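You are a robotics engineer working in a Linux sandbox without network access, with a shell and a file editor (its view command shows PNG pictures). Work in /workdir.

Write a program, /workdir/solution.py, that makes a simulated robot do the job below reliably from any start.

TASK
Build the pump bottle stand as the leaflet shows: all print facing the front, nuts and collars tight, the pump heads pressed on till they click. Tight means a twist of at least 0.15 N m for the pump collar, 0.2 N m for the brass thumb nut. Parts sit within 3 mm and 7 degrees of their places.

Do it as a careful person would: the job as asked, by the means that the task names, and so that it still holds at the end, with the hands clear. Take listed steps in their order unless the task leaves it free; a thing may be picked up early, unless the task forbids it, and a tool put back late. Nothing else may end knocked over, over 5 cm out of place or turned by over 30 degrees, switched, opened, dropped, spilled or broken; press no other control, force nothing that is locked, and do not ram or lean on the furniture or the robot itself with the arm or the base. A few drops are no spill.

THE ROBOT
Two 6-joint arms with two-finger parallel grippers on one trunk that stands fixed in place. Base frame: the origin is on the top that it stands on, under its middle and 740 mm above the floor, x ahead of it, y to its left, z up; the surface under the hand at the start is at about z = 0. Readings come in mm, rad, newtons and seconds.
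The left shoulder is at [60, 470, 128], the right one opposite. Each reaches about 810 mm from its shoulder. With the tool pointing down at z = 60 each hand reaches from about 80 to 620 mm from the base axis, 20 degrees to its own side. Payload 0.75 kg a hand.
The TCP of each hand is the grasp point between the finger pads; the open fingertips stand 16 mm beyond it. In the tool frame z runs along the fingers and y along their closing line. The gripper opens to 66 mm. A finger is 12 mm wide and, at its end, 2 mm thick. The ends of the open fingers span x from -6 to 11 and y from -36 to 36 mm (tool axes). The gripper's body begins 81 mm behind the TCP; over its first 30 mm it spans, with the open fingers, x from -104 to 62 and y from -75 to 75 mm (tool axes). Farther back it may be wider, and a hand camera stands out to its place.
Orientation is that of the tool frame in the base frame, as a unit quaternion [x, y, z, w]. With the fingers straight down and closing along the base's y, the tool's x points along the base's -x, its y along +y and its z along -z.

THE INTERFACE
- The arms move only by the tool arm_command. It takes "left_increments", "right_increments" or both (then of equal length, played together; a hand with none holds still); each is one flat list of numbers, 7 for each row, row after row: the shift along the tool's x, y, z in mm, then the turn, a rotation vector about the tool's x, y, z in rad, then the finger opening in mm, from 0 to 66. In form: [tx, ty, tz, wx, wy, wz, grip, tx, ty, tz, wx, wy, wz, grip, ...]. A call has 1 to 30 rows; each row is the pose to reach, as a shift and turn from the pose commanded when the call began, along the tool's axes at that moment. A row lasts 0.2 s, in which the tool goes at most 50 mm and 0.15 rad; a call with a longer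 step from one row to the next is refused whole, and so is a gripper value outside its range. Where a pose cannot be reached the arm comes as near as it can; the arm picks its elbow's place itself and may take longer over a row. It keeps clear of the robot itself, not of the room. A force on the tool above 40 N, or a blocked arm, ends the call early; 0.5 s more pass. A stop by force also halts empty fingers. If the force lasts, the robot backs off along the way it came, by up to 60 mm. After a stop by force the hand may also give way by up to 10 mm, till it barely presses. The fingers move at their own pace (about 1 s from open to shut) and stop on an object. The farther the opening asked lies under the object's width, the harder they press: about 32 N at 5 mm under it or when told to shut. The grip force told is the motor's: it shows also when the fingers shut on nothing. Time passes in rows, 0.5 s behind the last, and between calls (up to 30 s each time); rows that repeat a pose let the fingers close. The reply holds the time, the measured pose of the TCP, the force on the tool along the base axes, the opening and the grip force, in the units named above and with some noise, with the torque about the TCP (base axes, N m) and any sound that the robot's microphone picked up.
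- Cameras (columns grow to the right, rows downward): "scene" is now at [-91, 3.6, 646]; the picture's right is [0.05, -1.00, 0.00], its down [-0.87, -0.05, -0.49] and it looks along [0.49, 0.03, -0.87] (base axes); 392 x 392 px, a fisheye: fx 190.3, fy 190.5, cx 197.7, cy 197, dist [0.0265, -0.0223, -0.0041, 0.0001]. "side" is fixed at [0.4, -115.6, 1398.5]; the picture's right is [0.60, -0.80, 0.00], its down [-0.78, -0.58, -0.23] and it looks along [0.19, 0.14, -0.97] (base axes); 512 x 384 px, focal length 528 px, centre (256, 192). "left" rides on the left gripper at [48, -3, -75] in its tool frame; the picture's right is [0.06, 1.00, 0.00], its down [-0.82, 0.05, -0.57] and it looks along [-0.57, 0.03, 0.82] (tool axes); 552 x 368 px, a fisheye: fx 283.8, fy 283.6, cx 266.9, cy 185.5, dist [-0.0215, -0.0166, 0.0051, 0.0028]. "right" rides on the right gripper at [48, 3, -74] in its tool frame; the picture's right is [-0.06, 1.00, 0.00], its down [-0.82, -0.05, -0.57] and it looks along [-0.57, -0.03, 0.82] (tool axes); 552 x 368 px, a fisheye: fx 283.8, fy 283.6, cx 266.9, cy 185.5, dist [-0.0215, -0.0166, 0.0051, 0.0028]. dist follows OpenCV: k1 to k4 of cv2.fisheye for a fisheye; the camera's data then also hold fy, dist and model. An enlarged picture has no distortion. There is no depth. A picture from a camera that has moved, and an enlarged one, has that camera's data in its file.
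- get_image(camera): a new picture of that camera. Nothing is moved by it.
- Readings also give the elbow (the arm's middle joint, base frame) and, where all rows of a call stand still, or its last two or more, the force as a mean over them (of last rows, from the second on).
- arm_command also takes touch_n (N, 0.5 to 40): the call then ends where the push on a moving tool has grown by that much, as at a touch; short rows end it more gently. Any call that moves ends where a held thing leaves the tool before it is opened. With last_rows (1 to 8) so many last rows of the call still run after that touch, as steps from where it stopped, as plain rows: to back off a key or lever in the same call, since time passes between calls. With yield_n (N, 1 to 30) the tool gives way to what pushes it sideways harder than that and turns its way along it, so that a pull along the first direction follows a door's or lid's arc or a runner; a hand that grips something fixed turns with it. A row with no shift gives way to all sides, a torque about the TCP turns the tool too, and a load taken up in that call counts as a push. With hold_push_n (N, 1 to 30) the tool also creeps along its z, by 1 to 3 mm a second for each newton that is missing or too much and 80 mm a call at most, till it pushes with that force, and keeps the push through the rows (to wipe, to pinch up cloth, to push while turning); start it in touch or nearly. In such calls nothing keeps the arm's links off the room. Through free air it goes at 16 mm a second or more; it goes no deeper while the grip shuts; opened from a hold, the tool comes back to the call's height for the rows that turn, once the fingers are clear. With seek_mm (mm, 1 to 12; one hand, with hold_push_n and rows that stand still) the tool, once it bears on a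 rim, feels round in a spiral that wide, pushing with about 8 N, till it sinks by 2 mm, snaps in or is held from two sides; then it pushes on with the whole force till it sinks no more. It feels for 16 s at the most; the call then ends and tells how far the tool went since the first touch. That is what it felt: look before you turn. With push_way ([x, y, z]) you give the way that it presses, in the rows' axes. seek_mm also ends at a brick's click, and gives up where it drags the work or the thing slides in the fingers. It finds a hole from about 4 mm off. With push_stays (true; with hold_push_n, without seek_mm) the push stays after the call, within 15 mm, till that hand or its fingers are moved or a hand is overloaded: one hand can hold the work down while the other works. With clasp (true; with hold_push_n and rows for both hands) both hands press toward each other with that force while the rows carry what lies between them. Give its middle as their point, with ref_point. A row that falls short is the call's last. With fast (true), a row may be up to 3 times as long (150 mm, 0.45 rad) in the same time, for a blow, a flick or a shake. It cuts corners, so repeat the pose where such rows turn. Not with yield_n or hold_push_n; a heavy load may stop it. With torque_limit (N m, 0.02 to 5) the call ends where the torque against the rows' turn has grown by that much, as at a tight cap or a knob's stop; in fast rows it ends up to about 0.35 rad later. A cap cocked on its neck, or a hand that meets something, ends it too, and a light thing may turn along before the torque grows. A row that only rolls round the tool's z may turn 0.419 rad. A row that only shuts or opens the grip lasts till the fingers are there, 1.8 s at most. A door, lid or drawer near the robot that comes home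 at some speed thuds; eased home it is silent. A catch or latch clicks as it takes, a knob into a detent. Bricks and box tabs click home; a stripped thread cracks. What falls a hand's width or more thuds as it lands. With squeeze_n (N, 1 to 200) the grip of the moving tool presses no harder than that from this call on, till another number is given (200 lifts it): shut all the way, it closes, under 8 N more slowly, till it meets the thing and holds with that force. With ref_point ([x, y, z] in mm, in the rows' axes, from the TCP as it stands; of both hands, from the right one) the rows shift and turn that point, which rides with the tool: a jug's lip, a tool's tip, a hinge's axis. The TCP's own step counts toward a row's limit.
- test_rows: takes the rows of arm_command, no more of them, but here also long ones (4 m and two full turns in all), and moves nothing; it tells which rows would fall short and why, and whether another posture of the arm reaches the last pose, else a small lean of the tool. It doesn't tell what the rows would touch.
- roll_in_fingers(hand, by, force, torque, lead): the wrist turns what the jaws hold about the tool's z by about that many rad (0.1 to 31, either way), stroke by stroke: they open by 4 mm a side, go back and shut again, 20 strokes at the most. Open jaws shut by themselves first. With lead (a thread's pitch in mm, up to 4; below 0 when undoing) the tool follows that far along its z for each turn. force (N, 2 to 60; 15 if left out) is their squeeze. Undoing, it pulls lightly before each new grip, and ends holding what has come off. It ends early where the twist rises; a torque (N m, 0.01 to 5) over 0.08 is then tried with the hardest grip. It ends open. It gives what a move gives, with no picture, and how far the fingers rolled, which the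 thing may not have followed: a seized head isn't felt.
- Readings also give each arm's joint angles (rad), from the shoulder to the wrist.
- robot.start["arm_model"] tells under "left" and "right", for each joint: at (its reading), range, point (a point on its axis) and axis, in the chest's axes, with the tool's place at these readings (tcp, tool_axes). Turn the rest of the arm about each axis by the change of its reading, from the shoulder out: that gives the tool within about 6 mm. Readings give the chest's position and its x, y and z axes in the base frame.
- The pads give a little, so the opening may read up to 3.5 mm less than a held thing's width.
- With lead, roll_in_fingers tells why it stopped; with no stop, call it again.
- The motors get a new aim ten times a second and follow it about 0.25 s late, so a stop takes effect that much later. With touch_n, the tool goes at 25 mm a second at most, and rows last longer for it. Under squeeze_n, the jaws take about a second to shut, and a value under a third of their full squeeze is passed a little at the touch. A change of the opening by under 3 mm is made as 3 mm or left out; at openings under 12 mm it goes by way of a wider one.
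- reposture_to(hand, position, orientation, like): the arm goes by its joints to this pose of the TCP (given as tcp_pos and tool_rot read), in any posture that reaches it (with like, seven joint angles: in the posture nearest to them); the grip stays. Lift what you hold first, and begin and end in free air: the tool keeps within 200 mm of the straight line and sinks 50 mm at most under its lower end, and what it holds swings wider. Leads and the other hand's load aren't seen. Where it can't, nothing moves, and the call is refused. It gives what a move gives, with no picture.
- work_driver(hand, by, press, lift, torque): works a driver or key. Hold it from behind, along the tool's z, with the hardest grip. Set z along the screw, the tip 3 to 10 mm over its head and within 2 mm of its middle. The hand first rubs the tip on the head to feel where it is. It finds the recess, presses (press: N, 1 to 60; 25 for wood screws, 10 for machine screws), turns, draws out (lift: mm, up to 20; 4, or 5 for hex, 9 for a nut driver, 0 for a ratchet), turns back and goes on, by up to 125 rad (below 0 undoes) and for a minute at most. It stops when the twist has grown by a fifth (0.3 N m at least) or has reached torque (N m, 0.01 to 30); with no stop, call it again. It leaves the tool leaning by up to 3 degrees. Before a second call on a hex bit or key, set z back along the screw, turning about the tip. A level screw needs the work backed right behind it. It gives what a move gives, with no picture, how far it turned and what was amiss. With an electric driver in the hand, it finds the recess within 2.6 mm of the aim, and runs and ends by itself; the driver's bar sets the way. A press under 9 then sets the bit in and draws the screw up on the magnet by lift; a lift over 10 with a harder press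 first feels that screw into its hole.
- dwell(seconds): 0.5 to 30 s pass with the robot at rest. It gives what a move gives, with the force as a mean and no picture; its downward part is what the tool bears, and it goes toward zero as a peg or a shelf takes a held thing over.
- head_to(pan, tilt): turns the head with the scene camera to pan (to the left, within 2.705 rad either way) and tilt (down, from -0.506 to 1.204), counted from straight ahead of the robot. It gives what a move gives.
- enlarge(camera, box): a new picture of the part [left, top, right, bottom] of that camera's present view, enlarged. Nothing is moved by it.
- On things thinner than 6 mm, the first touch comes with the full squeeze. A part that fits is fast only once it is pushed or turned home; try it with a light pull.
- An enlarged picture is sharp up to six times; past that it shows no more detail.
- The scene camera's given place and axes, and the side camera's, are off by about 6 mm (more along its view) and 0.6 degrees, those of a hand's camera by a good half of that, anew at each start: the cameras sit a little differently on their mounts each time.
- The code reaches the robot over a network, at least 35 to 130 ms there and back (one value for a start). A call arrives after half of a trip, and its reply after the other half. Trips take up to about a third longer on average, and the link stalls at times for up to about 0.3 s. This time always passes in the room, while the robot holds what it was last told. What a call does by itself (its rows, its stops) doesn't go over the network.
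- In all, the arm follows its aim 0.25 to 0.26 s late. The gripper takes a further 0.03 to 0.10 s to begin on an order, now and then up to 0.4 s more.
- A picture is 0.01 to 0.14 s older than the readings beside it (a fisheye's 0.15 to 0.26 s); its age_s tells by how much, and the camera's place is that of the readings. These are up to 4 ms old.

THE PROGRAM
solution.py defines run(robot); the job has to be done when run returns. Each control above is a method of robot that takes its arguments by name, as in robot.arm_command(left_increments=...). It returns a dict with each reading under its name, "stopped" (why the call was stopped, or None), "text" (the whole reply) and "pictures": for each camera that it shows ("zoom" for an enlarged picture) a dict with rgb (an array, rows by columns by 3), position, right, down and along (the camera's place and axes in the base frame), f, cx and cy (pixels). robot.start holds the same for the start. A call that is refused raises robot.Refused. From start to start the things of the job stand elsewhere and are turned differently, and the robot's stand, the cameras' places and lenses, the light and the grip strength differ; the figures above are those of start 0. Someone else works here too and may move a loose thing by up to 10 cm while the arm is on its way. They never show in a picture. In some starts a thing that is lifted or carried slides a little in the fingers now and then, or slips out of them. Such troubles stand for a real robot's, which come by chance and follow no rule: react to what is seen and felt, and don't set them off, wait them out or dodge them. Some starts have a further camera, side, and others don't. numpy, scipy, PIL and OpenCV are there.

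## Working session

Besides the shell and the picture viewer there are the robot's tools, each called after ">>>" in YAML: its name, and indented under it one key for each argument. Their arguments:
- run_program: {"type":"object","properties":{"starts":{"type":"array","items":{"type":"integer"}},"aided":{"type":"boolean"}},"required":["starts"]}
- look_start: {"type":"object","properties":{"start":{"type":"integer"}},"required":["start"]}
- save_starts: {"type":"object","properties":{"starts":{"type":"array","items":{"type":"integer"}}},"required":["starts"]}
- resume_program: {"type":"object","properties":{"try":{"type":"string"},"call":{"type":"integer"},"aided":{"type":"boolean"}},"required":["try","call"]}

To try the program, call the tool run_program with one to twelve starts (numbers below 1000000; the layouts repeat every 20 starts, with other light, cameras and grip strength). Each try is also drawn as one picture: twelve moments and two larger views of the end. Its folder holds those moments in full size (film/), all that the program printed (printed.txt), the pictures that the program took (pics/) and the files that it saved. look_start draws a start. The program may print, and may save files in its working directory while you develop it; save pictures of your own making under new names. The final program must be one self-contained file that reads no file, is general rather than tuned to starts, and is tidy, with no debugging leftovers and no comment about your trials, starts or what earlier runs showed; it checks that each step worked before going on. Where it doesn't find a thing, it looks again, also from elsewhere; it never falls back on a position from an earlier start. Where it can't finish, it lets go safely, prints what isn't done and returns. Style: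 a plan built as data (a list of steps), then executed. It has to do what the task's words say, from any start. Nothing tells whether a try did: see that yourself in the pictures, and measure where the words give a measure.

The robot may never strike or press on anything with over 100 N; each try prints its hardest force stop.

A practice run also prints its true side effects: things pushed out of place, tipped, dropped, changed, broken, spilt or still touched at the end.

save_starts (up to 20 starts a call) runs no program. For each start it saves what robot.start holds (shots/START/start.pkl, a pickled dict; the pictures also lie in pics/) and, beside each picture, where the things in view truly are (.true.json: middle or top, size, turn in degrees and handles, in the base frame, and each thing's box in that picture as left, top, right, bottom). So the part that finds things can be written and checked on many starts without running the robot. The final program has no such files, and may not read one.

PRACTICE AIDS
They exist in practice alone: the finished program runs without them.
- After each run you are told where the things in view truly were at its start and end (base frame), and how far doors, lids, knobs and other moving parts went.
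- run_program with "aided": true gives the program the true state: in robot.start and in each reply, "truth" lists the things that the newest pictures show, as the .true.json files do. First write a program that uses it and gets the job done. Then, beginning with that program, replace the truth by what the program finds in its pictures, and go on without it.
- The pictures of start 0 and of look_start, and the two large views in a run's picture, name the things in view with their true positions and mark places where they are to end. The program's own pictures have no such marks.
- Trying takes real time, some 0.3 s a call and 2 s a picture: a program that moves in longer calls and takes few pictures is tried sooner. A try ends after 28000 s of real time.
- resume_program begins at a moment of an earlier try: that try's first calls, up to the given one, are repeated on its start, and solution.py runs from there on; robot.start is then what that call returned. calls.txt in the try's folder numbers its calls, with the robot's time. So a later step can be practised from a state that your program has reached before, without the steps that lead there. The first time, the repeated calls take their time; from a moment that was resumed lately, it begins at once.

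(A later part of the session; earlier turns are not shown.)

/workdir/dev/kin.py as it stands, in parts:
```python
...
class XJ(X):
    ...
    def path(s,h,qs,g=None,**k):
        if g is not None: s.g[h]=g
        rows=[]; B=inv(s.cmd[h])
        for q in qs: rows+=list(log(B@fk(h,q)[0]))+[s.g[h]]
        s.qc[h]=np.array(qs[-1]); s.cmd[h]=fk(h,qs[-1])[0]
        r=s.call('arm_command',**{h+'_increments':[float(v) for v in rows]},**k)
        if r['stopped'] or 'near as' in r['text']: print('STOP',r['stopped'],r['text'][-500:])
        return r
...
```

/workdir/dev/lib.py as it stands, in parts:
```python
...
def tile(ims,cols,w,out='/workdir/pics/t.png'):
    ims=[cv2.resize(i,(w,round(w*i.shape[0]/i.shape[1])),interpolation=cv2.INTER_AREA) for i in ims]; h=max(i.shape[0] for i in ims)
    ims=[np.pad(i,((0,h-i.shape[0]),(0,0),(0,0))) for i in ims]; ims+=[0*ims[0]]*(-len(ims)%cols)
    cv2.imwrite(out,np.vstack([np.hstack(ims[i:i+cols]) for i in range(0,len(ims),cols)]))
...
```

```bash
cd /workdir; cat src/p4*.py src/p5*.py src/p6*.py; cat dev/drive.py dev/ov.py dev/d3.py
```

```text
# ---------------------------------------------------------------- pictures

class View:
    """One picture, with the camera's pose as read."""

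    BINS = 8

    def __init__(self, picture, arm=None):
        self.arm = arm
        self.rgb = picture['rgb']
        self.light = ((self.rgb / 255.0) ** 2.2).astype(np.float32)
        self.size = np.array(self.rgb.shape[1::-1])
        self.focal = np.array([picture['f'], picture.get('fy', picture['f'])])
        self.centre = np.array([picture['cx'], picture['cy']]) - 0.5
        self.fisheye = picture.get('dist')
        self.T = camera_pose(picture)
        self.joints, self.opening = (arm.q, arm.opening) if arm else (None, None)
        self._maps = {}

    def project(self, points):
        """Pixels of points given in the camera's frame."""
        if self.fisheye is None:
            return self.centre + self.focal * points[..., :2] / np.maximum(points[..., 2:], 1e-3)
        off = np.maximum(norm(points[..., :2]), 1e-9)
        angle = np.arctan2(off, points[..., 2])
        angle = angle * np.polyval([*self.fisheye[::-1], 1], np.minimum(angle, 1.4) ** 2)
        return self.centre + self.focal * points[..., :2] * (angle / off)[..., None]

    def inside(self, pixels):
        ok = np.all((pixels > 3) & (pixels < self.size - 4), axis=-1)
        return ok if self.fisheye is None else ok & (norm((pixels - self.centre) / self.focal) < 1)

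    def shows(self, colour, points):
        """Whether the picture has that colour at points given in the camera's frame."""
        if colour not in self._maps:
            hsv = cv2.cvtColor(cv2.blur(self.rgb, (3, 3)).astype(np.float32), cv2.COLOR_RGB2HSV)
            hsv[..., 2] /= np.percentile(hsv[..., 2], 90)
            low, high = np.array(COLOURS[colour]).T
            self._maps[colour] = np.all((hsv >= low) & (hsv <= high), axis=2)
        pixels = self.project(points)
        index = np.clip(pixels + 0.5, 0, self.size - 1).astype(int)
        return self._maps[colour][index[..., 1], index[..., 0]] & self.inside(pixels)

    def grain(self, points):
        """How strongly the light changes in fine detail along each row of points."""
        pixels = self.project(points).astype(np.float32)
        light = cv2.remap(self.light.mean(2), pixels, None, cv2.INTER_LINEAR)
        fine, coarse = (cv2.blur(light, (width, 1)) for width in (2, 11))
        return np.median(np.abs(fine - coarse) / (coarse + 0.02), axis=1)

    def crossings(self, pixels, normals, reach, tone):
        """Edges on short lines through the pixels: their offsets and strengths (0 to 1)."""
        along = np.arange(-reach - 1.5, reach + 1.51, 0.5)
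        aside = np.arange(-1.5, 1.6)[:, None] * (normals[:, ::-1] * [1, -1])[:, None, None]
        grid = pixels[:, None, None] + along[:, None, None] * normals[:, None, None] + aside
        grid = grid.astype(np.float32).reshape(len(pixels), -1, 2)
        line = cv2.remap(self.light, grid, None, cv2.INTER_LINEAR, None, cv2.BORDER_REPLICATE)
        line = line.reshape(len(pixels), len(along), 4, 3).mean(2)
        slope = line[:, 4:] - line[:, :-4] + line[:, 3:-1] - line[:, 1:-3]
        level = (line.mean(1, keepdims=True) + line.mean((1, 2), keepdims=True)) / 2
        steep = norm(slope / (level + 0.01))
        before, here, after = steep[:, :-2], steep[:, 1:-1], steep[:, 2:]
        shift = 0.5 * (before - after) / np.minimum(before - 2 * here + after, -1e-9)
        contrast = norm(slope / ((line[:, 4:] + line[:, :-4]) / 2 + 0.015))[:, 1:-1] / 3
        real = (here >= before) & (here > after) & (slope.sum(2)[:, 1:-1] * tone[:, None] <= 0)
        return along[3:-3] + 0.5 * np.clip(shift, -1, 1), real * np.clip(contrast / 0.25 - 0.2, 0, 1)

    def nearness(self, spread):
        """For each direction, how near each pixel is to an edge that runs that way."""
        if spread not in self._maps:
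            image = np.log(cv2.GaussianBlur(self.light, (0, 0), 0.9) + 0.012)
            dx, dy = (cv2.Sobel(image, cv2.CV_32F, *d, scale=1 / 8) for d in ((1, 0), (0, 1)))
            flow = (dx * dx - dy * dy).mean(2) + 2j * (dx * dy).mean(2)
            steep = np.sqrt(np.abs(flow))
            crest = steep > 0.8 * cv2.dilate(steep, np.ones((3, 3)))
            strength = crest * np.clip(steep / 0.05 - 0.35, 0, 1)
            maps = []
            for way in np.arange(self.BINS) * 2 * math.pi / self.BINS:
                match = np.clip(np.cos(np.angle(flow) - way) * 2.5 - 1.2, 0, 1)
                edges = (strength * match).astype(np.float32)
                wide = cv2.dilate(edges, np.ones((2 * spread + 1,) * 2))
                near = cv2.GaussianBlur(wide, (0, 0), 0.7 * spread)
                maps.append(near - 0.6 * cv2.blur(near, (12 * spread + 1,) * 2))
            self._maps[spread] = np.pad(np.array(maps)[:, 1:-1, 1:-1], ((0, 0), (1, 1), (1, 1)))
        return self._maps[spread]

    def samples(self, shape, seen, screens=()):
        """The visible edge points of a shape at the pose seen: points, pixels, normals, tones.

        Screens are (shape, pose in the camera) of other things that may stand in the way.
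        """
        pixels = self.project(apply(seen, shape.edges[:, :3]))
        near = np.all(np.abs(pixels / self.size - 0.5) < 0.7, axis=1)
        points, tangent, out, tone = shape.outline(inv(seen)[:3, 3], near)
        placed = apply(seen, points)
        keep = self.inside(self.project(placed)) & (placed[:, 2] > 5)
        for other, T in screens:
            keep[keep] = ~other.hides(inv(T)[:3, 3], apply(inv(T), placed[keep]), 0.8)
        points, pixels = points[keep], self.project(placed[keep])
        ahead = unit(self.project(apply(seen, points + 0.1 * tangent[keep])) - pixels)
        beside = self.project(apply(seen, points + 0.1 * out[keep])) - pixels
        normals = ahead[:, ::-1] * [1, -1]
        normals *= np.where((normals * beside).sum(1) < 0, -1, 1)[:, None]
        return points, pixels, normals, tone[keep]

    def sweep(self, shape, seen, shifts, spread, screens=()):
        """How well the edges match when the shape is moved by each shift (camera frame)."""
        points, _, normals, _ = self.samples(shape, seen, screens)
        if len(points) < 10:
            return np.zeros(len(shifts))
        some = np.linspace(0, len(points) - 1, min(len(points), 90)).astype(int)
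        ways = np.round(np.arctan2(*normals[some].T[::-1]) * self.BINS / math.pi).astype(int)
        placed = (apply(seen, points[some]) + shifts[:, None]).astype(np.float32)
        pixels = np.clip(self.project(placed) + 0.5, 0, self.size - 1).astype(int)
        return self.nearness(spread)[ways % self.BINS, pixels[..., 1], pixels[..., 0]].mean(1)

    def pull(self, shape, seen, blur, screens=()):
        """A function that tells, for a pose near seen, how the picture's edges pull on it.

        It gives the information matrix and the pull on a twist in the camera's frame, and the
        share of the edge points that lie on an edge.
        """
        points, pixels, normals, tone = self.samples(shape, seen, screens)
        if len(points) < 10:
            return lambda T: (np.zeros((6, 6)), np.zeros(6), 0.0)
        offsets, strength = self.crossings(pixels, normals, round(2 + 1.6 * blur), tone)
        placed = apply(seen, points)
        moved = np.stack([self.project(placed + 0.01 * e) - pixels for e in (X, Y, Z)], 1)
        slope = (moved * normals[:, None]).sum(2) / 0.01
        slope = np.hstack([slope, np.cross(placed, slope)])

        def forces(T):
            gap = offsets - (normals * (self.project(apply(T, points)) - pixels)).sum(1)[:, None]
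            vote = strength * np.exp(-0.5 * (gap / blur) ** 2)
            total = vote.sum(1) + 1e-9
            trust = total / (total + 0.25)
            weight = trust / blur ** 2 * min(1.0, 100 / len(points))
            return (slope.T @ (slope * weight[:, None]),
                    slope.T @ (weight * (vote * gap).sum(1) / total), (trust > 0.45).mean())
        return forces


def camera_pose(picture):
    u, _, vt = np.linalg.svd(np.array([picture['right'], picture['down'], picture['along']]).T)
    return pose(u @ vt, picture['position'])


# ---------------------------------------------------------------- what is known

class Belief:
    """A Kalman filter over named blocks of small errors."""

    def __init__(self):
        self.blocks = {}
        self.mean = np.zeros(0)
        self.cov = np.zeros((0, 0))

    def reset(self, key, spread):
        """Forget all about a block and give it these standard deviations."""
        if key not in self.blocks:
            self.blocks[key] = np.arange(len(self.mean), len(self.mean) + len(spread))
            self.mean = np.r_[self.mean, np.zeros(len(spread))]
            self.cov = block_diag(self.cov, np.eye(len(spread)))
        self.fade(key, 0.0, spread)

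    def fade(self, key, kept, noise):
        """Keep a share of what is known about a block, and add noise."""
        i = self.blocks[key]
        self.mean[i] *= kept
        self.cov[i] *= kept
        self.cov[:, i] *= kept
        self.cov[i, i] += np.square(noise)

    def __getitem__(self, key):
        return self.mean[self.blocks[key]]

    def slopes(self, predict, keys):
        """The predicted pose, and how it twists with each error in these blocks."""
        T = predict()
        slopes = np.zeros((6, len(self.mean)))
        for i in np.concatenate([self.blocks[key] for key in keys]):
            self.mean[i] += 1e-4
            change = predict() @ inv(T)
            self.mean[i] -= 1e-4
            spin = (change - change.T)[[2, 0, 1], [1, 2, 0]] / 2
            slopes[:, i] = np.r_[change[:3, 3], spin] / 1e-4
        return T, slopes

    def fit(self, predict, keys, pull, start, blurs):
        """Pull the predicted pose onto the edges of a picture; nothing is kept yet.

        Gives the new mean and covariance, the share of matched edge points, and the surprise
        (the size of the change in standard deviations).
        """
        prior, T = self.mean.copy(), start
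        for blur in blurs:
            forces = pull(T, blur)
            base, slopes = self.slopes(predict, keys)
            gain = self.cov @ slopes.T
            stiffness = np.linalg.inv(slopes @ gain)
            for _ in range(5):
                info, force, share = forces(T)
                change = untwist(T @ inv(base)) + slopes @ (self.mean - prior)
                step = np.linalg.solve(info + stiffness, force - stiffness @ change)
                T, change = twist(step) @ T, change + step
            self.mean = prior + gain @ stiffness @ change
        mean, self.mean = self.mean, prior
        learnt = stiffness - stiffness @ np.linalg.solve(info + stiffness, stiffness)
        cov = self.cov - gain @ learnt @ gain.T
        return Fit(mean, (cov + cov.T) / 2, share, math.sqrt(change @ stiffness @ change), T)


Fit = namedtuple('Fit', 'mean cov share surprise seen')


# ---------------------------------------------------------------- the arms

UPPER_ARM, FOREARM, HAND = np.array([59.55, 300.0]), 300.0, 199.7
MOUNTS = {'left': [48.3, -2.8, -74.95, -0.4900, -0.4614, 1.4595],
          'right': [48.35, 2.85, -75.57, -0.4688, -0.4980, 1.5740]}


class Linkage:
    """The kinematics of one arm, as read and as it truly is."""

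    OFFSET = np.array([0.022, 0.015, 0.015, 0.045, 0.04, 0.04])
    WANDER = np.array([0.001, 0.0015, 0.0015, 0.002, 0.002, 0.002])
    WANDER_WAY = 0.8
    BEND = np.array([0.0, -0.018, 0.0])

    def __init__(self, name, belief):
        self.name, self.belief = name, belief
        self.side = 1 if name == 'left' else -1
        self.shoulder = np.array([60.0, 470.0 * self.side, 128.0])
        self.mount = twist(np.array(MOUNTS[name]))
        self.keys = [(name, what) for what in ('offset', 'wander', 'bend', 'mount')]
        spreads = self.OFFSET, self.WANDER, [0.009] * 3, [3, 3, 4.5] + [0.006] * 3
        for key, spread in zip(self.keys, spreads):
            belief.reset(key, spread)
        self.calibrated_at = np.zeros(6)

    def frames(self, q):
        """Elbow, wrist and tool at the joint angles q."""
        elbow = (flat(*self.shoulder, q[0]) @ turn(q[1] * Y)
                 @ flat(UPPER_ARM[0], 0, UPPER_ARM[1]) @ turn(q[2] * Y))
        wrist = elbow @ flat(0, 0, FOREARM, q[3]) @ turn(q[4] * Y)
        return elbow, wrist, wrist @ flat(0, 0, HAND, q[5])

    def pose_for(self, q):
        return self.frames(q)[2]

    def joints_for(self, T):
        """The elbow-up joint angles for a pose of the tool."""
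        to_wrist = apply(T, -HAND * Z) - self.shoulder
        span, upper = norm(to_wrist), norm(UPPER_ARM)
        if not 100 < span < upper + FOREARM:
            raise Trouble('the pose is out of reach')
        heading = math.atan2(to_wrist[1], to_wrist[0])
        slope = math.atan2(norm(to_wrist[:2]), to_wrist[2])
        lift = slope - math.acos((upper ** 2 + span ** 2 - FOREARM ** 2) / (2 * upper * span))
        lift -= math.atan2(*UPPER_ARM)
        fore = slope + math.acos((FOREARM ** 2 + span ** 2 - upper ** 2) / (2 * FOREARM * span))
        R = inv(flat(yaw=heading) @ turn(fore * Y)) @ T
        return np.array([heading, lift, fore - lift, math.atan2(R[1, 2], R[0, 2]), tilt_of(R),
                         math.atan2(R[2, 1], -R[2, 0])])

    def errors(self, q):
        """True joint angles minus read ones: offsets, a wandering part, bending by weight."""
        offset, wander, bend = (self.belief[key] for key in self.keys[:3])
        upper, fore, hand = np.sin(np.cumsum(q[[1, 2, 4]]) + [0.2, 0, 0])
        load = [0.5 * upper + 0.4 * fore + 0.1 * hand, 0.4 * fore + 0.1 * hand, 0.3 * hand]
        errors = offset + wander
        errors[[1, 2, 4]] += (bend + self.BEND) * load
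        return errors

    def true_pose(self, q):
        return self.pose_for(q + self.errors(q))

    def true_mount(self):
        return self.mount @ twist(self.belief[self.keys[3]])

    def joints_to_reach(self, T):
        """The readings at which the tool truly is at T."""
        true = self.joints_for(T)
        return true - self.errors(true - self.errors(true))

    def age_calibration(self, q):
        """Let the wandering errors fade by the way that the joints have gone."""
        kept = math.exp(-(norm(q - self.calibrated_at) + 0.01) / self.WANDER_WAY)
        self.belief.fade(self.keys[1], kept, self.WANDER * math.sqrt(1 - kept ** 2))
        self.calibrated_at = q
"""dev driver: runs the plan with logging, overlays and checkpoints"""
import sys; sys.path.insert(0,'/workdir/dev')
import lib,io,traceback,json
from lib import *
class Robo:
    def __init__(s,robot,n=0): s._r=robot; s.start=robot.start; s.Refused=robot.Refused; s.n=n; s.t=0; s.truth=[]
    def __getattr__(s,name):
        def f(**k):
            r=getattr(s._r,name)(**k); s.n+=1; s.t=r.get('time_s',s.t)
            if r.get('truth'): s.truth=r['truth']
            txt=r['text']
            if r.get('stopped') or name in('roll_in_fingers',) or 'click' in txt.lower() or 'thud' in txt.lower() or 'out of reach' in txt or 'sound' in txt.lower() or 'hear' in txt.lower():
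                keep=[l for l in txt.split('\n') if not l.startswith(('left_','right_','chest','head ','time_s'))]
                print(f'   [{s.n}] !',' | '.join(l for l in keep if 'joints allow' not in l)[:300])
            return r
        return f
T0=time.time()
STATE=dict(robot=None,fits=[],k=0)
_match=Eyes.match; _measure=Eyes.measure; _settle=Arm.settle; _grip=Arm.set_grip
def match(self,view,shape,nominal,keys,screens,*a):
    before=nominal(); fit=_match(self,view,shape,nominal,keys,screens,*a); STATE['fits'].append((view,shape,screens,fit,before)); return fit
def measure(self,view,thing,*doubts):
    STATE['fits']=[]; ok=_measure(self,view,thing,*doubts); F=[f for f in STATE['fits'] if f[3]]; n=STATE['robot'].n
    if not F: return ok
    view,shape,screens,fit,before=([f for f in F if f[3].mean is self.belief.mean] or [max(F,key=lambda f:f[3].share)])[0]
    d=inv(before)@fit.seen
    if view.arm or not ok or STATE.get('all'):
        print(f'   [{n}] see {thing.name}{" (held)" if isinstance(thing.parent,Arm) else ""}: {"ok" if ok else "FAIL"} {"/".join("%.2f"%f[3].share for f in F)} s{fit.surprise:.1f} d={d[:3,3].round(1)} {(untwist(d)[3:]/DEG).round(1)}')
        os.makedirs('ov',exist_ok=True); STATE['k']+=1
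        cv2.imwrite(f'ov/{n:04d}_{STATE["k"]:03d}.jpg',draw(view,shape,fit.seen,screens),[cv2.IMWRITE_JPEG_QUALITY,90])
    return ok
def settle(self,T,point=(0,0,0),*a,**k):
    n=STATE['robot'].n; m0=apply(T,point)-apply(self.tool,point); r=_settle(self,T,point,*a,**k); m=apply(T,point)-apply(self.tool,point)
    print(f'   [{n}] settle {r} {STATE["robot"].n-n} calls miss {m0.round(1)} -> {m.round(1)} {norm(untwist(inv(T)@self.tool)[3:])/DEG:.1f}deg strain {self.strain():.1f}'); return r
def set_grip(self,o,**k):
    r=_grip(self,o,**k); print(f'   [{STATE["robot"].n}] grip {o:.0f} -> {self.opening:.1f} force {self.reply[self.name+"_grip_force"]}'); return r
Eyes.match=match; Eyes.measure=measure; Arm.settle=settle; Arm.set_grip=set_grip
def named():
    d={k:v for k,v in vars(lib).items() if isinstance(v,Kind)}; d['PLAN']=PLAN; return d
class P(pickle.Pickler):
    def persistent_id(s,o):
        if isinstance(o,Robo): return 'robot'
        if isinstance(o,Kind) or o is PLAN: return [k for k,v in named().items() if v is o][0]
class U(pickle.Unpickler):
    def persistent_load(s,i): return STATE['robot'] if i=='robot' else named()[i]
def checkpoint(b,i):
    os.makedirs('ck',exist_ok=True)
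    for v in b.eyes.lenses.values(): v._maps={}
    with open(f'ck/{i}.pkl','wb') as f: P(f).dump((b,b.robot.n))

def hook(cls,name):
    def deco(f):
        old=getattr(cls,name); setattr(cls,name,lambda self,*a,**k:f(old,self,*a,**k))
    return deco
def N(): return STATE['robot'].n
def truth(word='',near=None,r=40):
    return '; '.join(f"{t['name']} {t['centre']} y{t.get('yaw')} t{t.get('tilt')}" for t in STATE['robot'].truth if word in t['name'] and (near is None or norm(np.array(t['centre'][:2])-near[:2])<r))
def word(step): return {PUMP_BODY:'pump body',PUMP_COLLAR:'collar',PUMP_HEAD:'head'}.get(step.kind,step.name)
@hook(Builder,'carry_out')
def _(old,b,s):
    i=PLAN.index(s); checkpoint(b,i); print(f'== {i} {s.name} call {N()} t={b.robot.t:.0f} real {time.time()-T0:.0f} cpu {time.process_time():.0f}')
    if i>=STATE.get('stop',99): return False
    return old(b,s)
@hook(Builder,'recover')
def _(old,b,s):
    print(f'!! recover [{N()}]',[(a.name,a.opening,a.held and a.held.name) for a in b.arms.values()],truth(word(s))); old(b,s)
    p=b.parts[s.name]; print(f'   [{N()}] recovered', p.known and p.T[:3,3], getattr(p.parent,'name',None),'|',truth(word(s)),'|',truth('stand'))
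@hook(Builder,'spot')
def _(old,b,views,part,*a):
    r=old(b,views,part,*a)
    if not r or N()>12: print(f'   [{N()}] spot',part.name,r and (part.T[:3,3],round(yaw_of(part.T)/DEG),round(tilt_of(part.T)/DEG)))
    return r
@hook(Builder,'drag_post')
def _(old,b,post,place):
    print(f'   [{N()}] drag',b.stand.T[:2,3],round(yaw_of(b.stand.T)/DEG),post[0],place[:2]); old(b,post,place)
@hook(Builder,'sink')
def _(old,b,arm,s):
    r=old(b,arm,s); print(f'   [{N()}] sink',r,(inv(b.goal(s))@arm.held.T)[:3,3],arm.force); return r
@hook(Builder,'confirm')
def _(old,b,s):
    p=b.parts[s.name]; off=inv(b.goal(s))@p.T
    print(f'   [{N()}] CONFIRM {s.name}',b.sits(s),off[:3,3].round(1),f'tilt {tilt_of(off)/DEG:.1f} yaw {yaw_of(off)/DEG:.1f} |',truth(word(s),p.T[:3,3]),'|',truth('stand')); old(b,s)
@hook(Builder,'regrip')
def _(old,b,arm,s,*a,**k):
    old(b,arm,s,*a,**k); print(f'   [{N()}] regrip gap',b.gap(s).round(1),apply(inv(arm.tool),b.parts[s.name].T[:3,3]),'stand',b.stand.T[:2,3].round(),round(yaw_of(b.stand.T)/DEG,1))
_twist=Arm.twist.fget; TW=[]
def twist_(a): v=_twist(a); TW.append((v,a.aim[5]-a.q[5],a.opening,*a.force)); return v
Arm.twist=property(twist_)
@hook(Builder,'tighten')
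def _(old,b,arm,s):
    TW.clear(); r=old(b,arm,s); W=np.array(TW); print(f'   [{N()}] TWISTS {s.name}',r,W[:,0]); print('      lag',(W[:,1]*100).round(1),'open',W[:,2].round(1),'force',W[0,3:],W[-1,3:]); return r
@hook(Arm,'press')
def _(old,a):
    n=N(); r=old(a); print(f'   [{N()}] PRESS',r,N()-n-1,'steps'); return r
def quiet():
    f=open('log.txt','w',buffering=1); sys.stdout=f
def resume(robot,run,i):
    quiet(); run=os.path.basename(glob.glob(f'/workdir/runs/{run}*')[0])
    R=STATE['robot']=Robo(robot); b,R.n=U(open(f'/workdir/runs/{run}/ck/{i}.pkl','rb')).load(); return b
def steps(b,first,last=19):
    for s in PLAN[first:last]:
        if not b.carry_out(s): return False
    checkpoint(b,last); print(f'== end call {N()} t={b.robot.t:.0f} real {time.time()-T0:.0f}'); return True
def full(robot):
    quiet(); R=STATE['robot']=Robo(robot)
    try: lib.run(R)
    except Exception: traceback.print_exc(file=sys.stdout)
    print(f'== end call {N()} t={R.t:.0f} real {time.time()-T0:.0f} cpu {time.process_time():.0f}')
import sys; sys.path.insert(0,'/workdir/dev')
from lib import *
run=glob.glob(f'/workdir/runs/{sys.argv[1]}*')[0]; cols=int(sys.argv[2]); w=int(sys.argv[3]); ims=[]
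for a in sys.argv[4:]:
    lo,hi=(map(int,a.split('-')) if '-' in a else (int(a),int(a)))
    for f in sorted(glob.glob(run+'/ov/*')):
        n=int(os.path.basename(f)[:4])
        if lo<=n<=hi:
            im=cv2.imread(f); h,ww=im.shape[:2]; s=max(h,ww); im=np.pad(im,((0,s-h),(0,s-ww),(0,0))); cv2.putText(im,str(n),(5,30),0,1,(0,255,255),2); ims.append(im)
tile(ims,cols,w); print(len(ims))
"""scene camera error: fit with things held at their true poses; compare with the free survey"""
import sys; sys.path.insert(0,'/workdir/dev')
from lib import *
class R: pass
SPEC=[('bottle stand',STAND,'black',0)]+[(f'{n} {k}',K,c,4) for k,K in(('bottle',BOTTLE),('sign',SIGN)) for n,c in(('shampoo','green'),('conditioner','purple'),('body wash','orange'))]+[('locking bar',BAR,'black',15)]+[('pump body',PUMP_BODY,'white',106)]*3+[('pump collar',PUMP_COLLAR,'steel',4)]*3
for s in map(int,sys.argv[1:]):
    run=f'013_start{s}'; r=R(); r.start=pickle.load(open(f'runs/{run}/log.pkl','rb'))[0][2]; tr=r.start['truth']
    views=[View(x['pic']) for x in load(run) if x['hand']=='scene' and x['zoom']][:3]
    B=Belief(); things=[]; E=Eyes(r,B,things); pairs=[]
    for n,K,c,z in SPEC:
        t=Thing(n,K,B,c); things.append(t); v=E.find(views,t,[flat(z=z)],FOUND)
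        cands=[x for x in tr if x['name']==n]
        if v and cands: pairs.append((t,min(cands,key=lambda x:norm(np.array(x['centre'][:2])-t.T[:2,3]))))
    err=np.array([t.T[:2,3]-x['centre'][:2] for t,x in pairs]); i=B.blocks[pairs[1][0]]; sc=B.blocks['scene']
    print(s,'scene',B['scene'][:3].round(1),(B['scene'][3:]/DEG).round(2),'sd',np.sqrt(np.diag(B.cov)[sc[:3]]).round(1),(np.sqrt(np.diag(B.cov)[sc[3:]])/DEG).round(2),'| err stand',err[0].round(),'bottle',err[1].round(),'sign',err[4].round(),'pump',err[8].round(),'sd bottle',np.sqrt(np.diag(B.cov)[i[:2]]).round(1))
    # truth fit
    from scipy.optimize import least_squares
    C0=views[0].T; C=E.camera(views[0]); P=np.array([apply(t.T,[0,0,h]) for t,x in pairs for h in (0,)]); Q=np.array([[*x['centre'][:2],t.T[2,3]] for t,x in pairs])
    rays=unit(apply(inv(C),P))
    f=lambda p:np.r_[np.ravel(unit(apply(inv(C0@twist(p)),Q))-rays)/.001,p[:3]/15,p[3:]/.05]
    o=least_squares(f,np.zeros(6),x_scale=[1,1,1,.002,.002,.002]); print('      true',o.x[:3].round(1),(o.x[3:]/DEG).round(2),'res',np.abs(o.fun[:-6]).max().round(1))
```

```bash
cd /workdir; cat dev/lib.py | head -80; ls runs/047_start204*/ runs/047_start204*/pics | head -40; head -40 runs/047_start204*/log.txt | cut -c1-220
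```

```text
"""dev: load the source sections into one namespace"""
import glob,os,pickle,sys,time
for _f in sorted(glob.glob('/workdir/src/p*.py')):
    exec(compile(open(_f).read(),_f,'exec'),globals())
np.set_printoptions(precision=2,suppress=True,linewidth=200)
def load(run):
    L=pickle.load(open(f'/workdir/runs/{run}/log.pkl','rb')); out=[]; last=None; tr={}
    for idx,(n,k,r) in enumerate(L):
        if 'left_tcp_pos' in r: last=r
        for t in r.get('truth',[]): tr=dict(tr,**{t['name']:t})
        if n in('get_image','enlarge') and r.get('pictures'): out.append(dict(idx=idx,hand=k['camera'],tag=k.get('tag'),pic=list(r['pictures'].values())[0],r=last,truth=tr,zoom=n=='enlarge'))
    return out
def draw(view,shape,seen,screens=(),sc=1,im=None,gam=.75,col=None):
    if im is None: im=cv2.resize((255*(view.rgb[:,:,::-1]/255.)**gam).astype(np.uint8),None,fx=sc,fy=sc,interpolation=cv2.INTER_CUBIC)
    pts,uv,m,tone=view.samples(shape,seen,screens)
    if not len(uv): return im
    off,st=view.crossings(uv,m,3,tone); w=(st*np.exp(-.5*(off/.8)**2)).sum(1)
    for p,k in zip(uv,w): cv2.circle(im,tuple(np.round(((p+.5)*sc-.5)*16).astype(int)),16,col or((0,255,0) if k>.2 else (0,0,255)),-1,cv2.LINE_AA,4)
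    return im
def tile(ims,cols,w,out='/workdir/pics/t.png'):
    ims=[cv2.resize(i,(w,round(w*i.shape[0]/i.shape[1])),interpolation=cv2.INTER_AREA) for i in ims]; h=max(i.shape[0] for i in ims)
    ims=[np.pad(i,((0,h-i.shape[0]),(0,0),(0,0))) for i in ims]; ims+=[0*ims[0]]*(-len(ims)%cols)
    cv2.imwrite(out,np.vstack([np.hstack(ims[i:i+cols]) for i in range(0,len(ims),cols)]))
def readT(r,h): return pose(Rotation.from_quat(r[h+'_tool_rot']).as_matrix(),r[h+'_tcp_pos'])
def bundle(make,d,free,items,blurs=(3,2,1.2,.8),verbose=True,sig=3.):
    """items: dicts with view, seen, prior(6 sd, object frame), arg, screens; fits the dims in free"""
    d=dict(d); d0=dict(d)
    for it in items: it.setdefault('seen0',it['seen'])
    for b in blurs:
      for rep in range(2):
        k=len(free); H=np.diag([(sig if abs(d0[n])>1 else .3)**-2 for n in free]+[0.]*6*len(items)); g=np.zeros(len(H)); g[:k]=-np.diag(H)[:k]*[d[n]-d0[n] for n in free]; sh=[]
        for i,it in enumerate(items):
            v,T=it['view'],it['seen']; S=make(d,it.get('arg')); pts,uv,m,tone=v.samples(S,T,it.get('screens',()))
            sl=slice(k+6*i,k+6*i+6); L=np.diag(np.array(it['prior'],float)**-2); H[sl,sl]+=L; g[sl]-=L@untwist(inv(it['seen0'])@T)
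            if len(uv)<8: sh.append(0); continue
            bb=b*it.get('scale',1); off,st=v.crossings(uv,m,round(2+1.6*bb),tone); vote=st*np.exp(-.5*(off/bb)**2); tot=vote.sum(1)+1e-9; w=tot/(tot+.25); sh.append((w>.45).mean()); gap=(vote*off).sum(1)/tot; w=w/bb**2
            J=np.zeros((len(uv),len(H)))
            for j in range(6): J[:,k+6*i+j]=((v.project(apply(T@twist(np.eye(6)[j]*1e-4),pts))-uv)*m).sum(1)/1e-4
            eye=inv(T)[:3,3]
            for j,n in enumerate(free):
                p2=make(dict(d,**{n:d[n]+1e-4}),it.get('arg')).outline(eye)[0]; D=norm(pts[:,None]-p2[None]); near=D.argmin(1); ok=D.min(1)<.02
                J[:,j]=ok*((v.project(apply(T,p2[near]))-uv)*m).sum(1)/1e-4
            H+=J.T@(J*w[:,None]); g+=J.T@(w*gap)
        x=np.linalg.solve(H,g)
        for j,n in enumerate(free): d[n]+=x[j]
        for i,it in enumerate(items): it['seen']=it['seen']@twist(x[k+6*i:k+6*i+6])
    if verbose: sd=np.sqrt(np.diag(np.linalg.inv(H))); print(' '.join(f'{n}={d[n]:.2f}±{sd[j]:.2f}' for j,n in enumerate(free)),'| share',np.round(sh,2))
    return d
runs/047_start204/:
calls.txt
ck
film
film.png
log.txt
ov
pics
printed.txt
solution.py

runs/047_start204/pics:
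000_left.json
000_left.png
000_right.json
000_right.png
000_scene.json
000_scene.png
000_side.json
000_side.png
005_scene.json
005_scene.png
006_zoom.json
006_zoom.png
007_zoom.json
007_zoom.png
008_zoom.json
008_zoom.png
009_zoom.json
009_zoom.png
011_zoom.json
011_zoom.png
012_zoom.json
012_zoom.png
014_zoom.json
014_zoom.png
017_zoom.json
017_zoom.png
019_zoom.json
019_zoom.png
== 0 stand call 0 t=0 real 0 cpu 0
   [7] spot conditioner sign False
   [7] spot conditioner pump body False
   [7] spot body wash pump body False
   [10] spot conditioner pump body False
   [12] spot conditioner pump body False
   [14] spot conditioner pump body False
   [16] spot conditioner pump body False
   [18] spot conditioner pump body False
   [21] spot conditioner pump body (array([ 440.64, -341.82,  105.43]), 0, 0)
   [25] spot body wash pump body (array([234.5 ,  51.17, 105.22]), 0, 3)
   [28] see stand: ok 0.98 s1.9 d=[-14.7  14.2   0.9] [0.5 1.2 4.7]
   [30] see stand: ok 0.98 s3.1 d=[2.7 0.9 1.1] [-0.6 -0.5  0.2]
   [32] see stand: ok 0.97 s1.1 d=[ 1.3 -0.   0.7] [-0.1 -0.4 -0. ]
   [34] see stand: ok 0.93 s2.0 d=[-0.6  0.5  0.3] [-0.2  0.2  0.1]
   [37] see stand: ok 0.91 s1.0 d=[-0.2  0.7  0.3] [ 0.1  0.1 -0.1]
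   [42] see stand: ok 0.97 s2.9 d=[9.1 0.3 8.5] [-1.4 -0.3  2.3]
   [44] see stand: ok 0.95 s1.8 d=[-1.5  1.4  0.4] [0.5 0.2 0.1]
   [46] see stand: ok 0.92 s1.1 d=[-0.2 -1.2 -0.4] [-0.1  0.1  0. ]
   [48] see stand: ok 0.92 s1.4 d=[-1.4  0.1  1.5] [-0.   0.2  0.1]
   [51] see stand: ok 0.98 s1.6 d=[ 1.1 -0.5  0.5] [ 0.  -0.1 -0.1]
   [53] drag [290.64  31.05] -92 118.0 [213.12  50.49]
   [55] see stand: ok 1.00 s1.3 d=[-0.4  1.7 -0.2] [ 0.1 -0.1  0.1]
   [56] settle True 0 calls miss [ 0.2 -0.6 -0.2] -> [ 0.2 -0.6 -0.2] 0.3deg strain 0.6
   [57] grip 0 -> 9.6 force 31.4
   [58] ! stopped in row 10 (right hand): the held thing left the tool; the commanded pose is now the measured one
stand: the right arm was stopped on its way
!! recover [58] [('left', 66.0, None), ('right', 0.0, None)] bottle stand [260.0, 80.0, 62.0] y-101.0 t0
   [61] grip 12 -> 11.9 force 0.0
   [65] recovered [263.79  78.41   0.05] None | bottle stand [260.0, 80.0, 62.0] y-101.0 t0 | bottle stand [260.0, 80.0, 62.0] y-101.0 t0
   [72] spot stand (array([263.96,  78.63,  -0.03]), -102, 0)
   [72] spot shampoo bottle (array([437.03, 338.27,   4.  ]), -3, 0)
   [72] spot conditioner bottle (array([431.94, 274.14,   4.02]), 19, 0)
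   [72] spot body wash bottle (array([445.56, 422.74,   3.97]), -6, 0)
   [72] spot locking bar (array([337.28, 345.2 ,  14.98]), 85, 0)
   [72] spot shampoo sign (array([252.88, 282.03,   3.99]), 96, 0)
   [72] spot conditioner sign False
   [72] spot body wash sign (array([262.47, 352.82,   4.  ]), 84, 0)
   [72] spot shampoo pump body False
   [72] spot conditioner pump body False
```

```bash
cd /workdir; for r in runs/047*; do echo "--- $r"; grep -v '^   ' $r/log.txt | grep -v '^==' | cut -c1-160; tail -1 $r/log.txt; done
```

```text
--- runs/047_start200
conditioner bottle: the stand is not where it was seen
!! recover [165] [('left', 22.8, 'conditioner bottle'), ('right', 66.0, None)] conditioner bottle [247.0, 9.0, 89.0] y160.0 t0
conditioner pump collar: the conditioner pump collar is not where it was seen
!! recover [705] [('left', 48.9, None), ('right', 43.8, None)] pump collar [299.0, -26.0, 128.0] y-74.0 t0; pump collar [227.0, -194.0, 13.0] y-91.0 t0; pump co
conditioner pump collar: the conditioner pump collar does not sit right
!! recover [778] [('left', 48.9, None), ('right', 44.1, None)] pump collar [299.0, -26.0, 128.0] y-74.0 t0; pump collar [241.0, -5.0, 128.0] y-90.0 t0; pump col
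body wash pump collar: the body wash pump collar does not sit right
!! recover [870] [('left', 48.9, None), ('right', 43.8, None)] pump collar [299.0, -26.0, 128.0] y-74.0 t0; pump collar [240.0, -6.0, 128.0] y-93.0 t0; pump col
body wash pump collar: the body wash pump collar does not sit right
!! recover [898] [('left', 48.9, None), ('right', 43.8, None)] pump collar [299.0, -26.0, 128.0] y-74.0 t0; pump collar [240.0, -6.0, 128.0] y-93.0 t0; pump col
body wash pump collar: the body wash pump collar does not sit right
!! recover [934] [('left', 48.9, None), ('right', 43.8, None)] pump collar [299.0, -26.0, 128.0] y-74.0 t0; pump collar [240.0, -6.0, 128.0] y-93.0 t0; pump col
body wash pump collar: the body wash pump collar does not sit right
!! recover [962] [('left', 48.9, None), ('right', 43.8, None)] pump collar [299.0, -26.0, 128.0] y-74.0 t0; pump collar [240.0, -6.0, 128.0] y-93.0 t0; pump col
body wash pump collar: the body wash pump collar does not sit right
!! recover [994] [('left', 48.9, None), ('right', 43.8, None)] pump collar [299.0, -26.0, 128.0] y-74.0 t0; pump collar [240.0, -6.0, 128.0] y-93.0 t0; pump col
body wash pump collar: the body wash pump collar does not sit right
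Not done: body wash pump collar, shampoo pump head, conditioner pump head, body wash pump head
== end call 1027 t=1898 real 3369 cpu 405
--- runs/047_start201
locking bar: the locking bar does not sit right
!! recover [261] [('left', 49.0, None), ('right', 43.8, None)] locking bar [247.0, 10.0, 111.0] y-21.0 t0
left thumb nut: the left thumb nut is not where it was seen
!! recover [273] [('left', 65.8, None), ('right', 43.8, None)] 
right thumb nut: the right thumb nut is not where it was seen
!! recover [377] [('left', 65.8, None), ('right', 45.5, None)] 
shampoo pump collar: the shampoo pump collar is not where it was seen
!! recover [570] [('left', 65.8, None), ('right', 51.6, None)] pump collar [292.0, -183.0, 13.0] y-84.0 t0; pump collar [300.0, -253.0, 13.0] y-84.0 t0; pump co
shampoo pump collar: the shampoo pump collar does not sit right
!! recover [636] [('left', 65.8, None), ('right', 43.8, None)] pump collar [301.0, -20.0, 128.0] y-112.0 t0; pump collar [300.0, -253.0, 13.0] y-84.0 t0; pump c
shampoo pump collar: the shampoo pump collar does not sit right
!! recover [670] [('left', 65.8, None), ('right', 44.4, None)] pump collar [301.0, -20.0, 128.0] y-114.0 t0; pump collar [300.0, -253.0, 13.0] y-84.0 t0; pump c
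conditioner pump collar: the conditioner pump collar does not sit right
!! recover [768] [('left', 65.8, None), ('right', 44.1, None)] pump collar [300.0, -21.0, 128.0] y-116.0 t0; pump collar [242.0, 0.0, 128.0] y-22.0 t0; pump col
conditioner pump collar: the conditioner pump collar does not sit right
!! recover [800] [('left', 65.8, None), ('right', 44.1, None)] pump collar [300.0, -21.0, 128.0] y-116.0 t0; pump collar [242.0, 0.0, 128.0] y-22.0 t0; pump col
Done.
== end call 982 t=1934 real 3278 cpu 395
--- runs/047_start202
stand: the right arm was stopped on its way
!! recover [52] [('left', 66.0, None), ('right', 0.0, None)] bottle stand [234.0, -9.0, 62.0] y-132.0 t0
shampoo sign: the shampoo sign is not where it was seen
!! recover [109] [('left', 65.7, None), ('right', 43.7, None)] shampoo sign [239.0, 184.0, 17.0] y-84.0 t0
conditioner sign: the conditioner sign is not where it was seen
!! recover [148] [('left', 65.8, None), ('right', 43.7, None)] conditioner sign [225.0, 323.0, 17.0] y-84.0 t0
left thumb nut: the left thumb nut does not sit right
!! recover [453] [('left', 48.9, None), ('right', 37.4, None)] 
right thumb nut: the right thumb nut does not sit right
!! recover [683] [('left', 48.9, None), ('right', 36.9, None)] 
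right thumb nut: the right thumb nut does not sit right
!! recover [812] [('left', 48.9, None), ('right', 37.4, None)] 
right thumb nut: the right thumb nut does not sit right
!! recover [850] [('left', 48.9, None), ('right', 37.4, None)] 
shampoo pump collar: the shampoo pump collar does not sit right
!! recover [1087] [('left', 48.9, None), ('right', 43.7, None)] pump collar [293.0, -30.0, 128.0] y-29.0 t0; pump collar [305.0, -370.0, 13.0] y-90.0 t0; pump c
shampoo pump collar: the shampoo pump collar does not sit right
!! recover [1115] [('left', 48.9, None), ('right', 43.9, None)] pump collar [293.0, -30.0, 128.0] y-29.0 t0; pump collar [305.0, -370.0, 13.0] y-90.0 t0; pump c
shampoo pump collar: the shampoo pump collar does not sit right
!! recover [1155] [('left', 48.9, None), ('right', 43.9, None)] pump collar [293.0, -30.0, 128.0] y-30.0 t0; pump collar [305.0, -370.0, 13.0] y-90.0 t0; pump c
conditioner pump collar: the conditioner pump collar does not sit right
!! recover [1256] [('left', 48.9, None), ('right', 44.1, None)] pump collar [293.0, -31.0, 128.0] y-30.0 t0; pump collar [305.0, -370.0, 13.0] y-90.0 t0; pump c
conditioner pump collar: the conditioner pump collar does not sit right
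!! recover [1290] [('left', 48.9, None), ('right', 44.1, None)] pump collar [293.0, -31.0, 128.0] y-30.0 t0; pump collar [305.0, -370.0, 13.0] y-90.0 t0; pump c
body wash pump collar: the body wash pump collar does not sit right
!! recover [1395] [('left', 48.9, None), ('right', 44.2, None)] pump collar [292.0, -32.0, 128.0] y-28.0 t0; pump collar [174.0, 7.0, 128.0] y-28.0 t0; pump col
body wash pump collar: the body wash pump collar does not sit right
!! recover [1430] [('left', 48.9, None), ('right', 43.8, None)] pump collar [292.0, -32.0, 128.0] y-28.0 t0; pump collar [174.0, 7.0, 128.0] y-31.0 t0; pump col
body wash pump collar: the body wash pump collar does not sit right
!! recover [1459] [('left', 48.9, None), ('right', 43.8, None)] pump collar [292.0, -32.0, 128.0] y-28.0 t0; pump collar [174.0, 7.0, 128.0] y-33.0 t0; pump col
body wash pump collar: the body wash pump collar does not sit right
!! recover [1495] [('left', 48.9, None), ('right', 43.7, None)] pump collar [292.0, -32.0, 128.0] y-28.0 t0; pump collar [174.0, 7.0, 128.0] y-33.0 t0; pump col
body wash pump collar: the body wash pump collar does not sit right
!! recover [1530] [('left', 48.9, None), ('right', 43.7, None)] pump collar [292.0, -32.0, 128.0] y-28.0 t0; pump collar [174.0, 7.0, 128.0] y-34.0 t0; pump col
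body wash pump collar: the body wash pump collar does not sit right
Not done: body wash pump collar, shampoo pump head, conditioner pump head, body wash pump head
== end call 1565 t=2625 real 4456 cpu 456
--- runs/047_start203
shampoo pump collar: the shampoo pump collar does not sit right
!! recover [640] [('left', 49.0, None), ('right', 44.1, None)] pump collar [302.0, -25.0, 128.0] y-35.0 t0; pump collar [255.0, -270.0, 13.0] y-90.0 t0; pump co
conditioner pump collar: the conditioner pump collar does not sit right
!! recover [730] [('left', 49.0, None), ('right', 44.1, None)] pump collar [302.0, -26.0, 128.0] y-36.0 t0; pump collar [245.0, -1.0, 128.0] y-34.0 t0; pump col
body wash pump collar: the body wash pump collar does not sit right
!! recover [836] [('left', 49.0, None), ('right', 43.9, None)] pump collar [302.0, -26.0, 128.0] y-36.0 t0; pump collar [245.0, -1.0, 128.0] y-34.0 t0; pump col
Done.
== end call 977 t=1836 real 3318 cpu 360
--- runs/047_start204
stand: the right arm was stopped on its way
!! recover [58] [('left', 66.0, None), ('right', 0.0, None)] bottle stand [260.0, 80.0, 62.0] y-101.0 t0
locking bar: the stand is not where it was seen
!! recover [346] [('left', 37.0, 'locking bar'), ('right', 11.9, None)] locking bar [244.0, 120.0, 140.0] y-20.0 t0
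locking bar: the stand is not where it was seen
!! recover [358] [('left', 37.0, 'locking bar'), ('right', 11.9, None)] locking bar [243.0, 119.0, 137.0] y-20.0 t0
locking bar: the stand is not where it was seen
!! recover [370] [('left', 37.0, 'locking bar'), ('right', 11.9, None)] locking bar [244.0, 118.0, 137.0] y-20.0 t1
locking bar: the stand is not where it was seen
!! recover [382] [('left', 37.0, 'locking bar'), ('right', 11.9, None)] locking bar [244.0, 119.0, 139.0] y-20.0 t1
locking bar: the stand is not where it was seen
!! recover [394] [('left', 37.0, 'locking bar'), ('right', 11.9, None)] locking bar [243.0, 117.0, 139.0] y-20.0 t1
locking bar: the stand is not where it was seen
Not done: locking bar, left thumb nut, right thumb nut, shampoo pump body, conditioner pump body, body wash pump body, shampoo pump collar, conditioner pump col
== end call 415 t=839 real 1377 cpu 238
--- runs/047_start205
stand: the left arm was stopped on its way
!! recover [75] [('left', 10.3, None), ('right', 43.7, None)] bottle stand [271.0, -30.0, 62.0] y-169.0 t0
conditioner pump collar: the conditioner pump collar does not sit right
!! recover [787] [('left', 48.8, None), ('right', 44.3, None)] pump collar [289.0, -23.0, 128.0] y-91.0 t0; pump collar [231.0, -1.0, 128.0] y-32.0 t0; pump col
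conditioner pump collar: the conditioner pump collar does not sit right
!! recover [816] [('left', 48.8, None), ('right', 43.9, None)] pump collar [289.0, -23.0, 128.0] y-91.0 t0; pump collar [231.0, -1.0, 128.0] y-35.0 t0; pump col
conditioner pump collar: the conditioner pump collar does not sit right
!! recover [849] [('left', 48.8, None), ('right', 43.9, None)] pump collar [289.0, -23.0, 128.0] y-91.0 t0; pump collar [231.0, -1.0, 128.0] y-35.0 t0; pump col
conditioner pump collar: the conditioner pump collar does not sit right
!! recover [887] [('left', 48.8, None), ('right', 43.9, None)] pump collar [289.0, -23.0, 128.0] y-91.0 t0; pump collar [231.0, -1.0, 128.0] y-36.0 t0; pump col
conditioner pump collar: the conditioner pump collar does not sit right
!! recover [924] [('left', 48.8, None), ('right', 43.9, None)] pump collar [289.0, -23.0, 128.0] y-91.0 t0; pump collar [231.0, -1.0, 128.0] y-37.0 t0; pump col
conditioner pump collar: the conditioner pump collar does not sit right
Not done: conditioner pump collar, body wash pump collar, shampoo pump head, conditioner pump head, body wash pump head
== end call 956 t=1805 real 2969 cpu 319
--- runs/047_start206
locking bar: the locking bar does not sit right
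!! recover [265] [('left', 49.0, None), ('right', 43.7, None)] locking bar [244.0, 9.0, 111.0] y-19.0 t0
shampoo pump body: the shampoo pump body does not go in
!! recover [580] [('left', 49.0, None), ('right', 11.7, 'shampoo pump body')] pump body [300.0, -18.0, 96.0] y-47.0 t0; pump body [440.0, -270.0, 72.0] y-90.0 t
shampoo pump body: the shampoo pump body does not go in
!! recover [650] [('left', 49.0, None), ('right', 11.7, 'shampoo pump body')] pump body [300.0, -18.0, 96.0] y-47.0 t0; pump body [440.0, -270.0, 72.0] y-90.0 t
body wash pump collar: the body wash pump collar does not sit right
!! recover [924] [('left', 49.0, None), ('right', 44.2, None)] pump collar [298.0, -22.0, 128.0] y-29.0 t0; pump collar [239.0, -1.0, 128.0] y-30.0 t0; pump col
Done.
== end call 1051 t=2186 real 4046 cpu 482
--- runs/047_start207
Done.
== end call 910 t=1767 real 3213 cpu 310
--- runs/047_start208
locking bar: the stand is not where it was seen
!! recover [240] [('left', 36.8, 'locking bar'), ('right', 43.8, None)] locking bar [237.0, 9.0, 134.0] y-19.0 t0
locking bar: the stand is not where it was seen
!! recover [252] [('left', 36.8, 'locking bar'), ('right', 43.8, None)] locking bar [237.0, 8.0, 136.0] y-19.0 t0
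locking bar: the stand is not where it was seen
!! recover [264] [('left', 36.8, 'locking bar'), ('right', 43.8, None)] locking bar [238.0, 9.0, 134.0] y-20.0 t0
locking bar: the stand is not where it was seen
!! recover [276] [('left', 36.8, 'locking bar'), ('right', 43.8, None)] locking bar [237.0, 9.0, 136.0] y-20.0 t0
locking bar: the stand is not where it was seen
!! recover [288] [('left', 36.8, 'locking bar'), ('right', 43.8, None)] locking bar [237.0, 9.0, 137.0] y-19.0 t0
locking bar: the stand is not where it was seen
Not done: locking bar, left thumb nut, right thumb nut, shampoo pump body, conditioner pump body, body wash pump body, shampoo pump collar, conditioner pump col
== end call 309 t=670 real 1208 cpu 183
--- runs/047_start209
Done.
== end call 892 t=1727 real 3198 cpu 340
```

```bash
cd /workdir; python3 -c "
import sys; sys.path.insert(0,'dev')
from lib import *
ims=[cv2.imread(f'runs/047_start204/pics/{n}_zoom.png') for n in ('006','007','008')]
print([i.shape for i in ims]); tile(ims,3,620)
"; ls shots | head -30; ls shots/4 shots/4/pics; ls -t dev/*.py | head -12; cat dev/d2.py
```

```text
[(392, 392, 3), (392, 392, 3), (392, 392, 3)]
0
1
10
11
12
13
14
15
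16
17
18
19
2
3
4
5
6
7
8
9
shots/4:
pics
start.pkl

shots/4/pics:
000_left.json
000_left.png
000_left.true.json
000_right.json
000_right.png
000_right.true.json
000_scene.json
000_scene.png
000_scene.true.json
000_side.json
000_side.png
000_side.true.json
dev/drive.py
dev/k4.py
dev/k3.py
dev/sub.py
dev/g1.py
dev/d3.py
dev/k2.py
dev/k1.py
dev/d2.py
dev/ov.py
dev/d1.py
dev/t1.py
import sys; sys.path.insert(0,'/workdir/dev')
from lib import *
import lib
class R: pass
SPEC=[(f'{n} {k}',K,c,4) for k,K in(('bottle',BOTTLE),('sign',SIGN)) for n,c in(('shampoo','green'),('conditioner','purple'),('body wash','orange'))]
res={}
for s in range(100,110):
    run=f'013_start{s}'; r=R(); r.start=pickle.load(open(f'runs/{run}/log.pkl','rb'))[0][2]; tr=r.start['truth']
    views=[View(x['pic']) for x in load(run) if x['hand']=='scene' and x['zoom']][1:2]
    B=Belief(); things=[]; E=Eyes(r,B,things)
    for n,K,c,z in SPEC:
        t=Thing(n,K,B,c); things.append(t); E.find(views,t,[flat(z=z)],(3,3,.3,.1,.1,4))
    for t in things:
        y=[x for x in tr if x['name']==t.name][0]['yaw']; t.printed=np.zeros(round(2*math.pi/t.kind.period))
        lib.print=lambda *a:res.setdefault((t.name.split()[-1],abs(wrap((a[4]-y)*DEG))<.5),[]).append(a[3]); E.read_print(views[0],t)
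for k,v in res.items(): print(k,np.sort(v).round(3).tolist())
```

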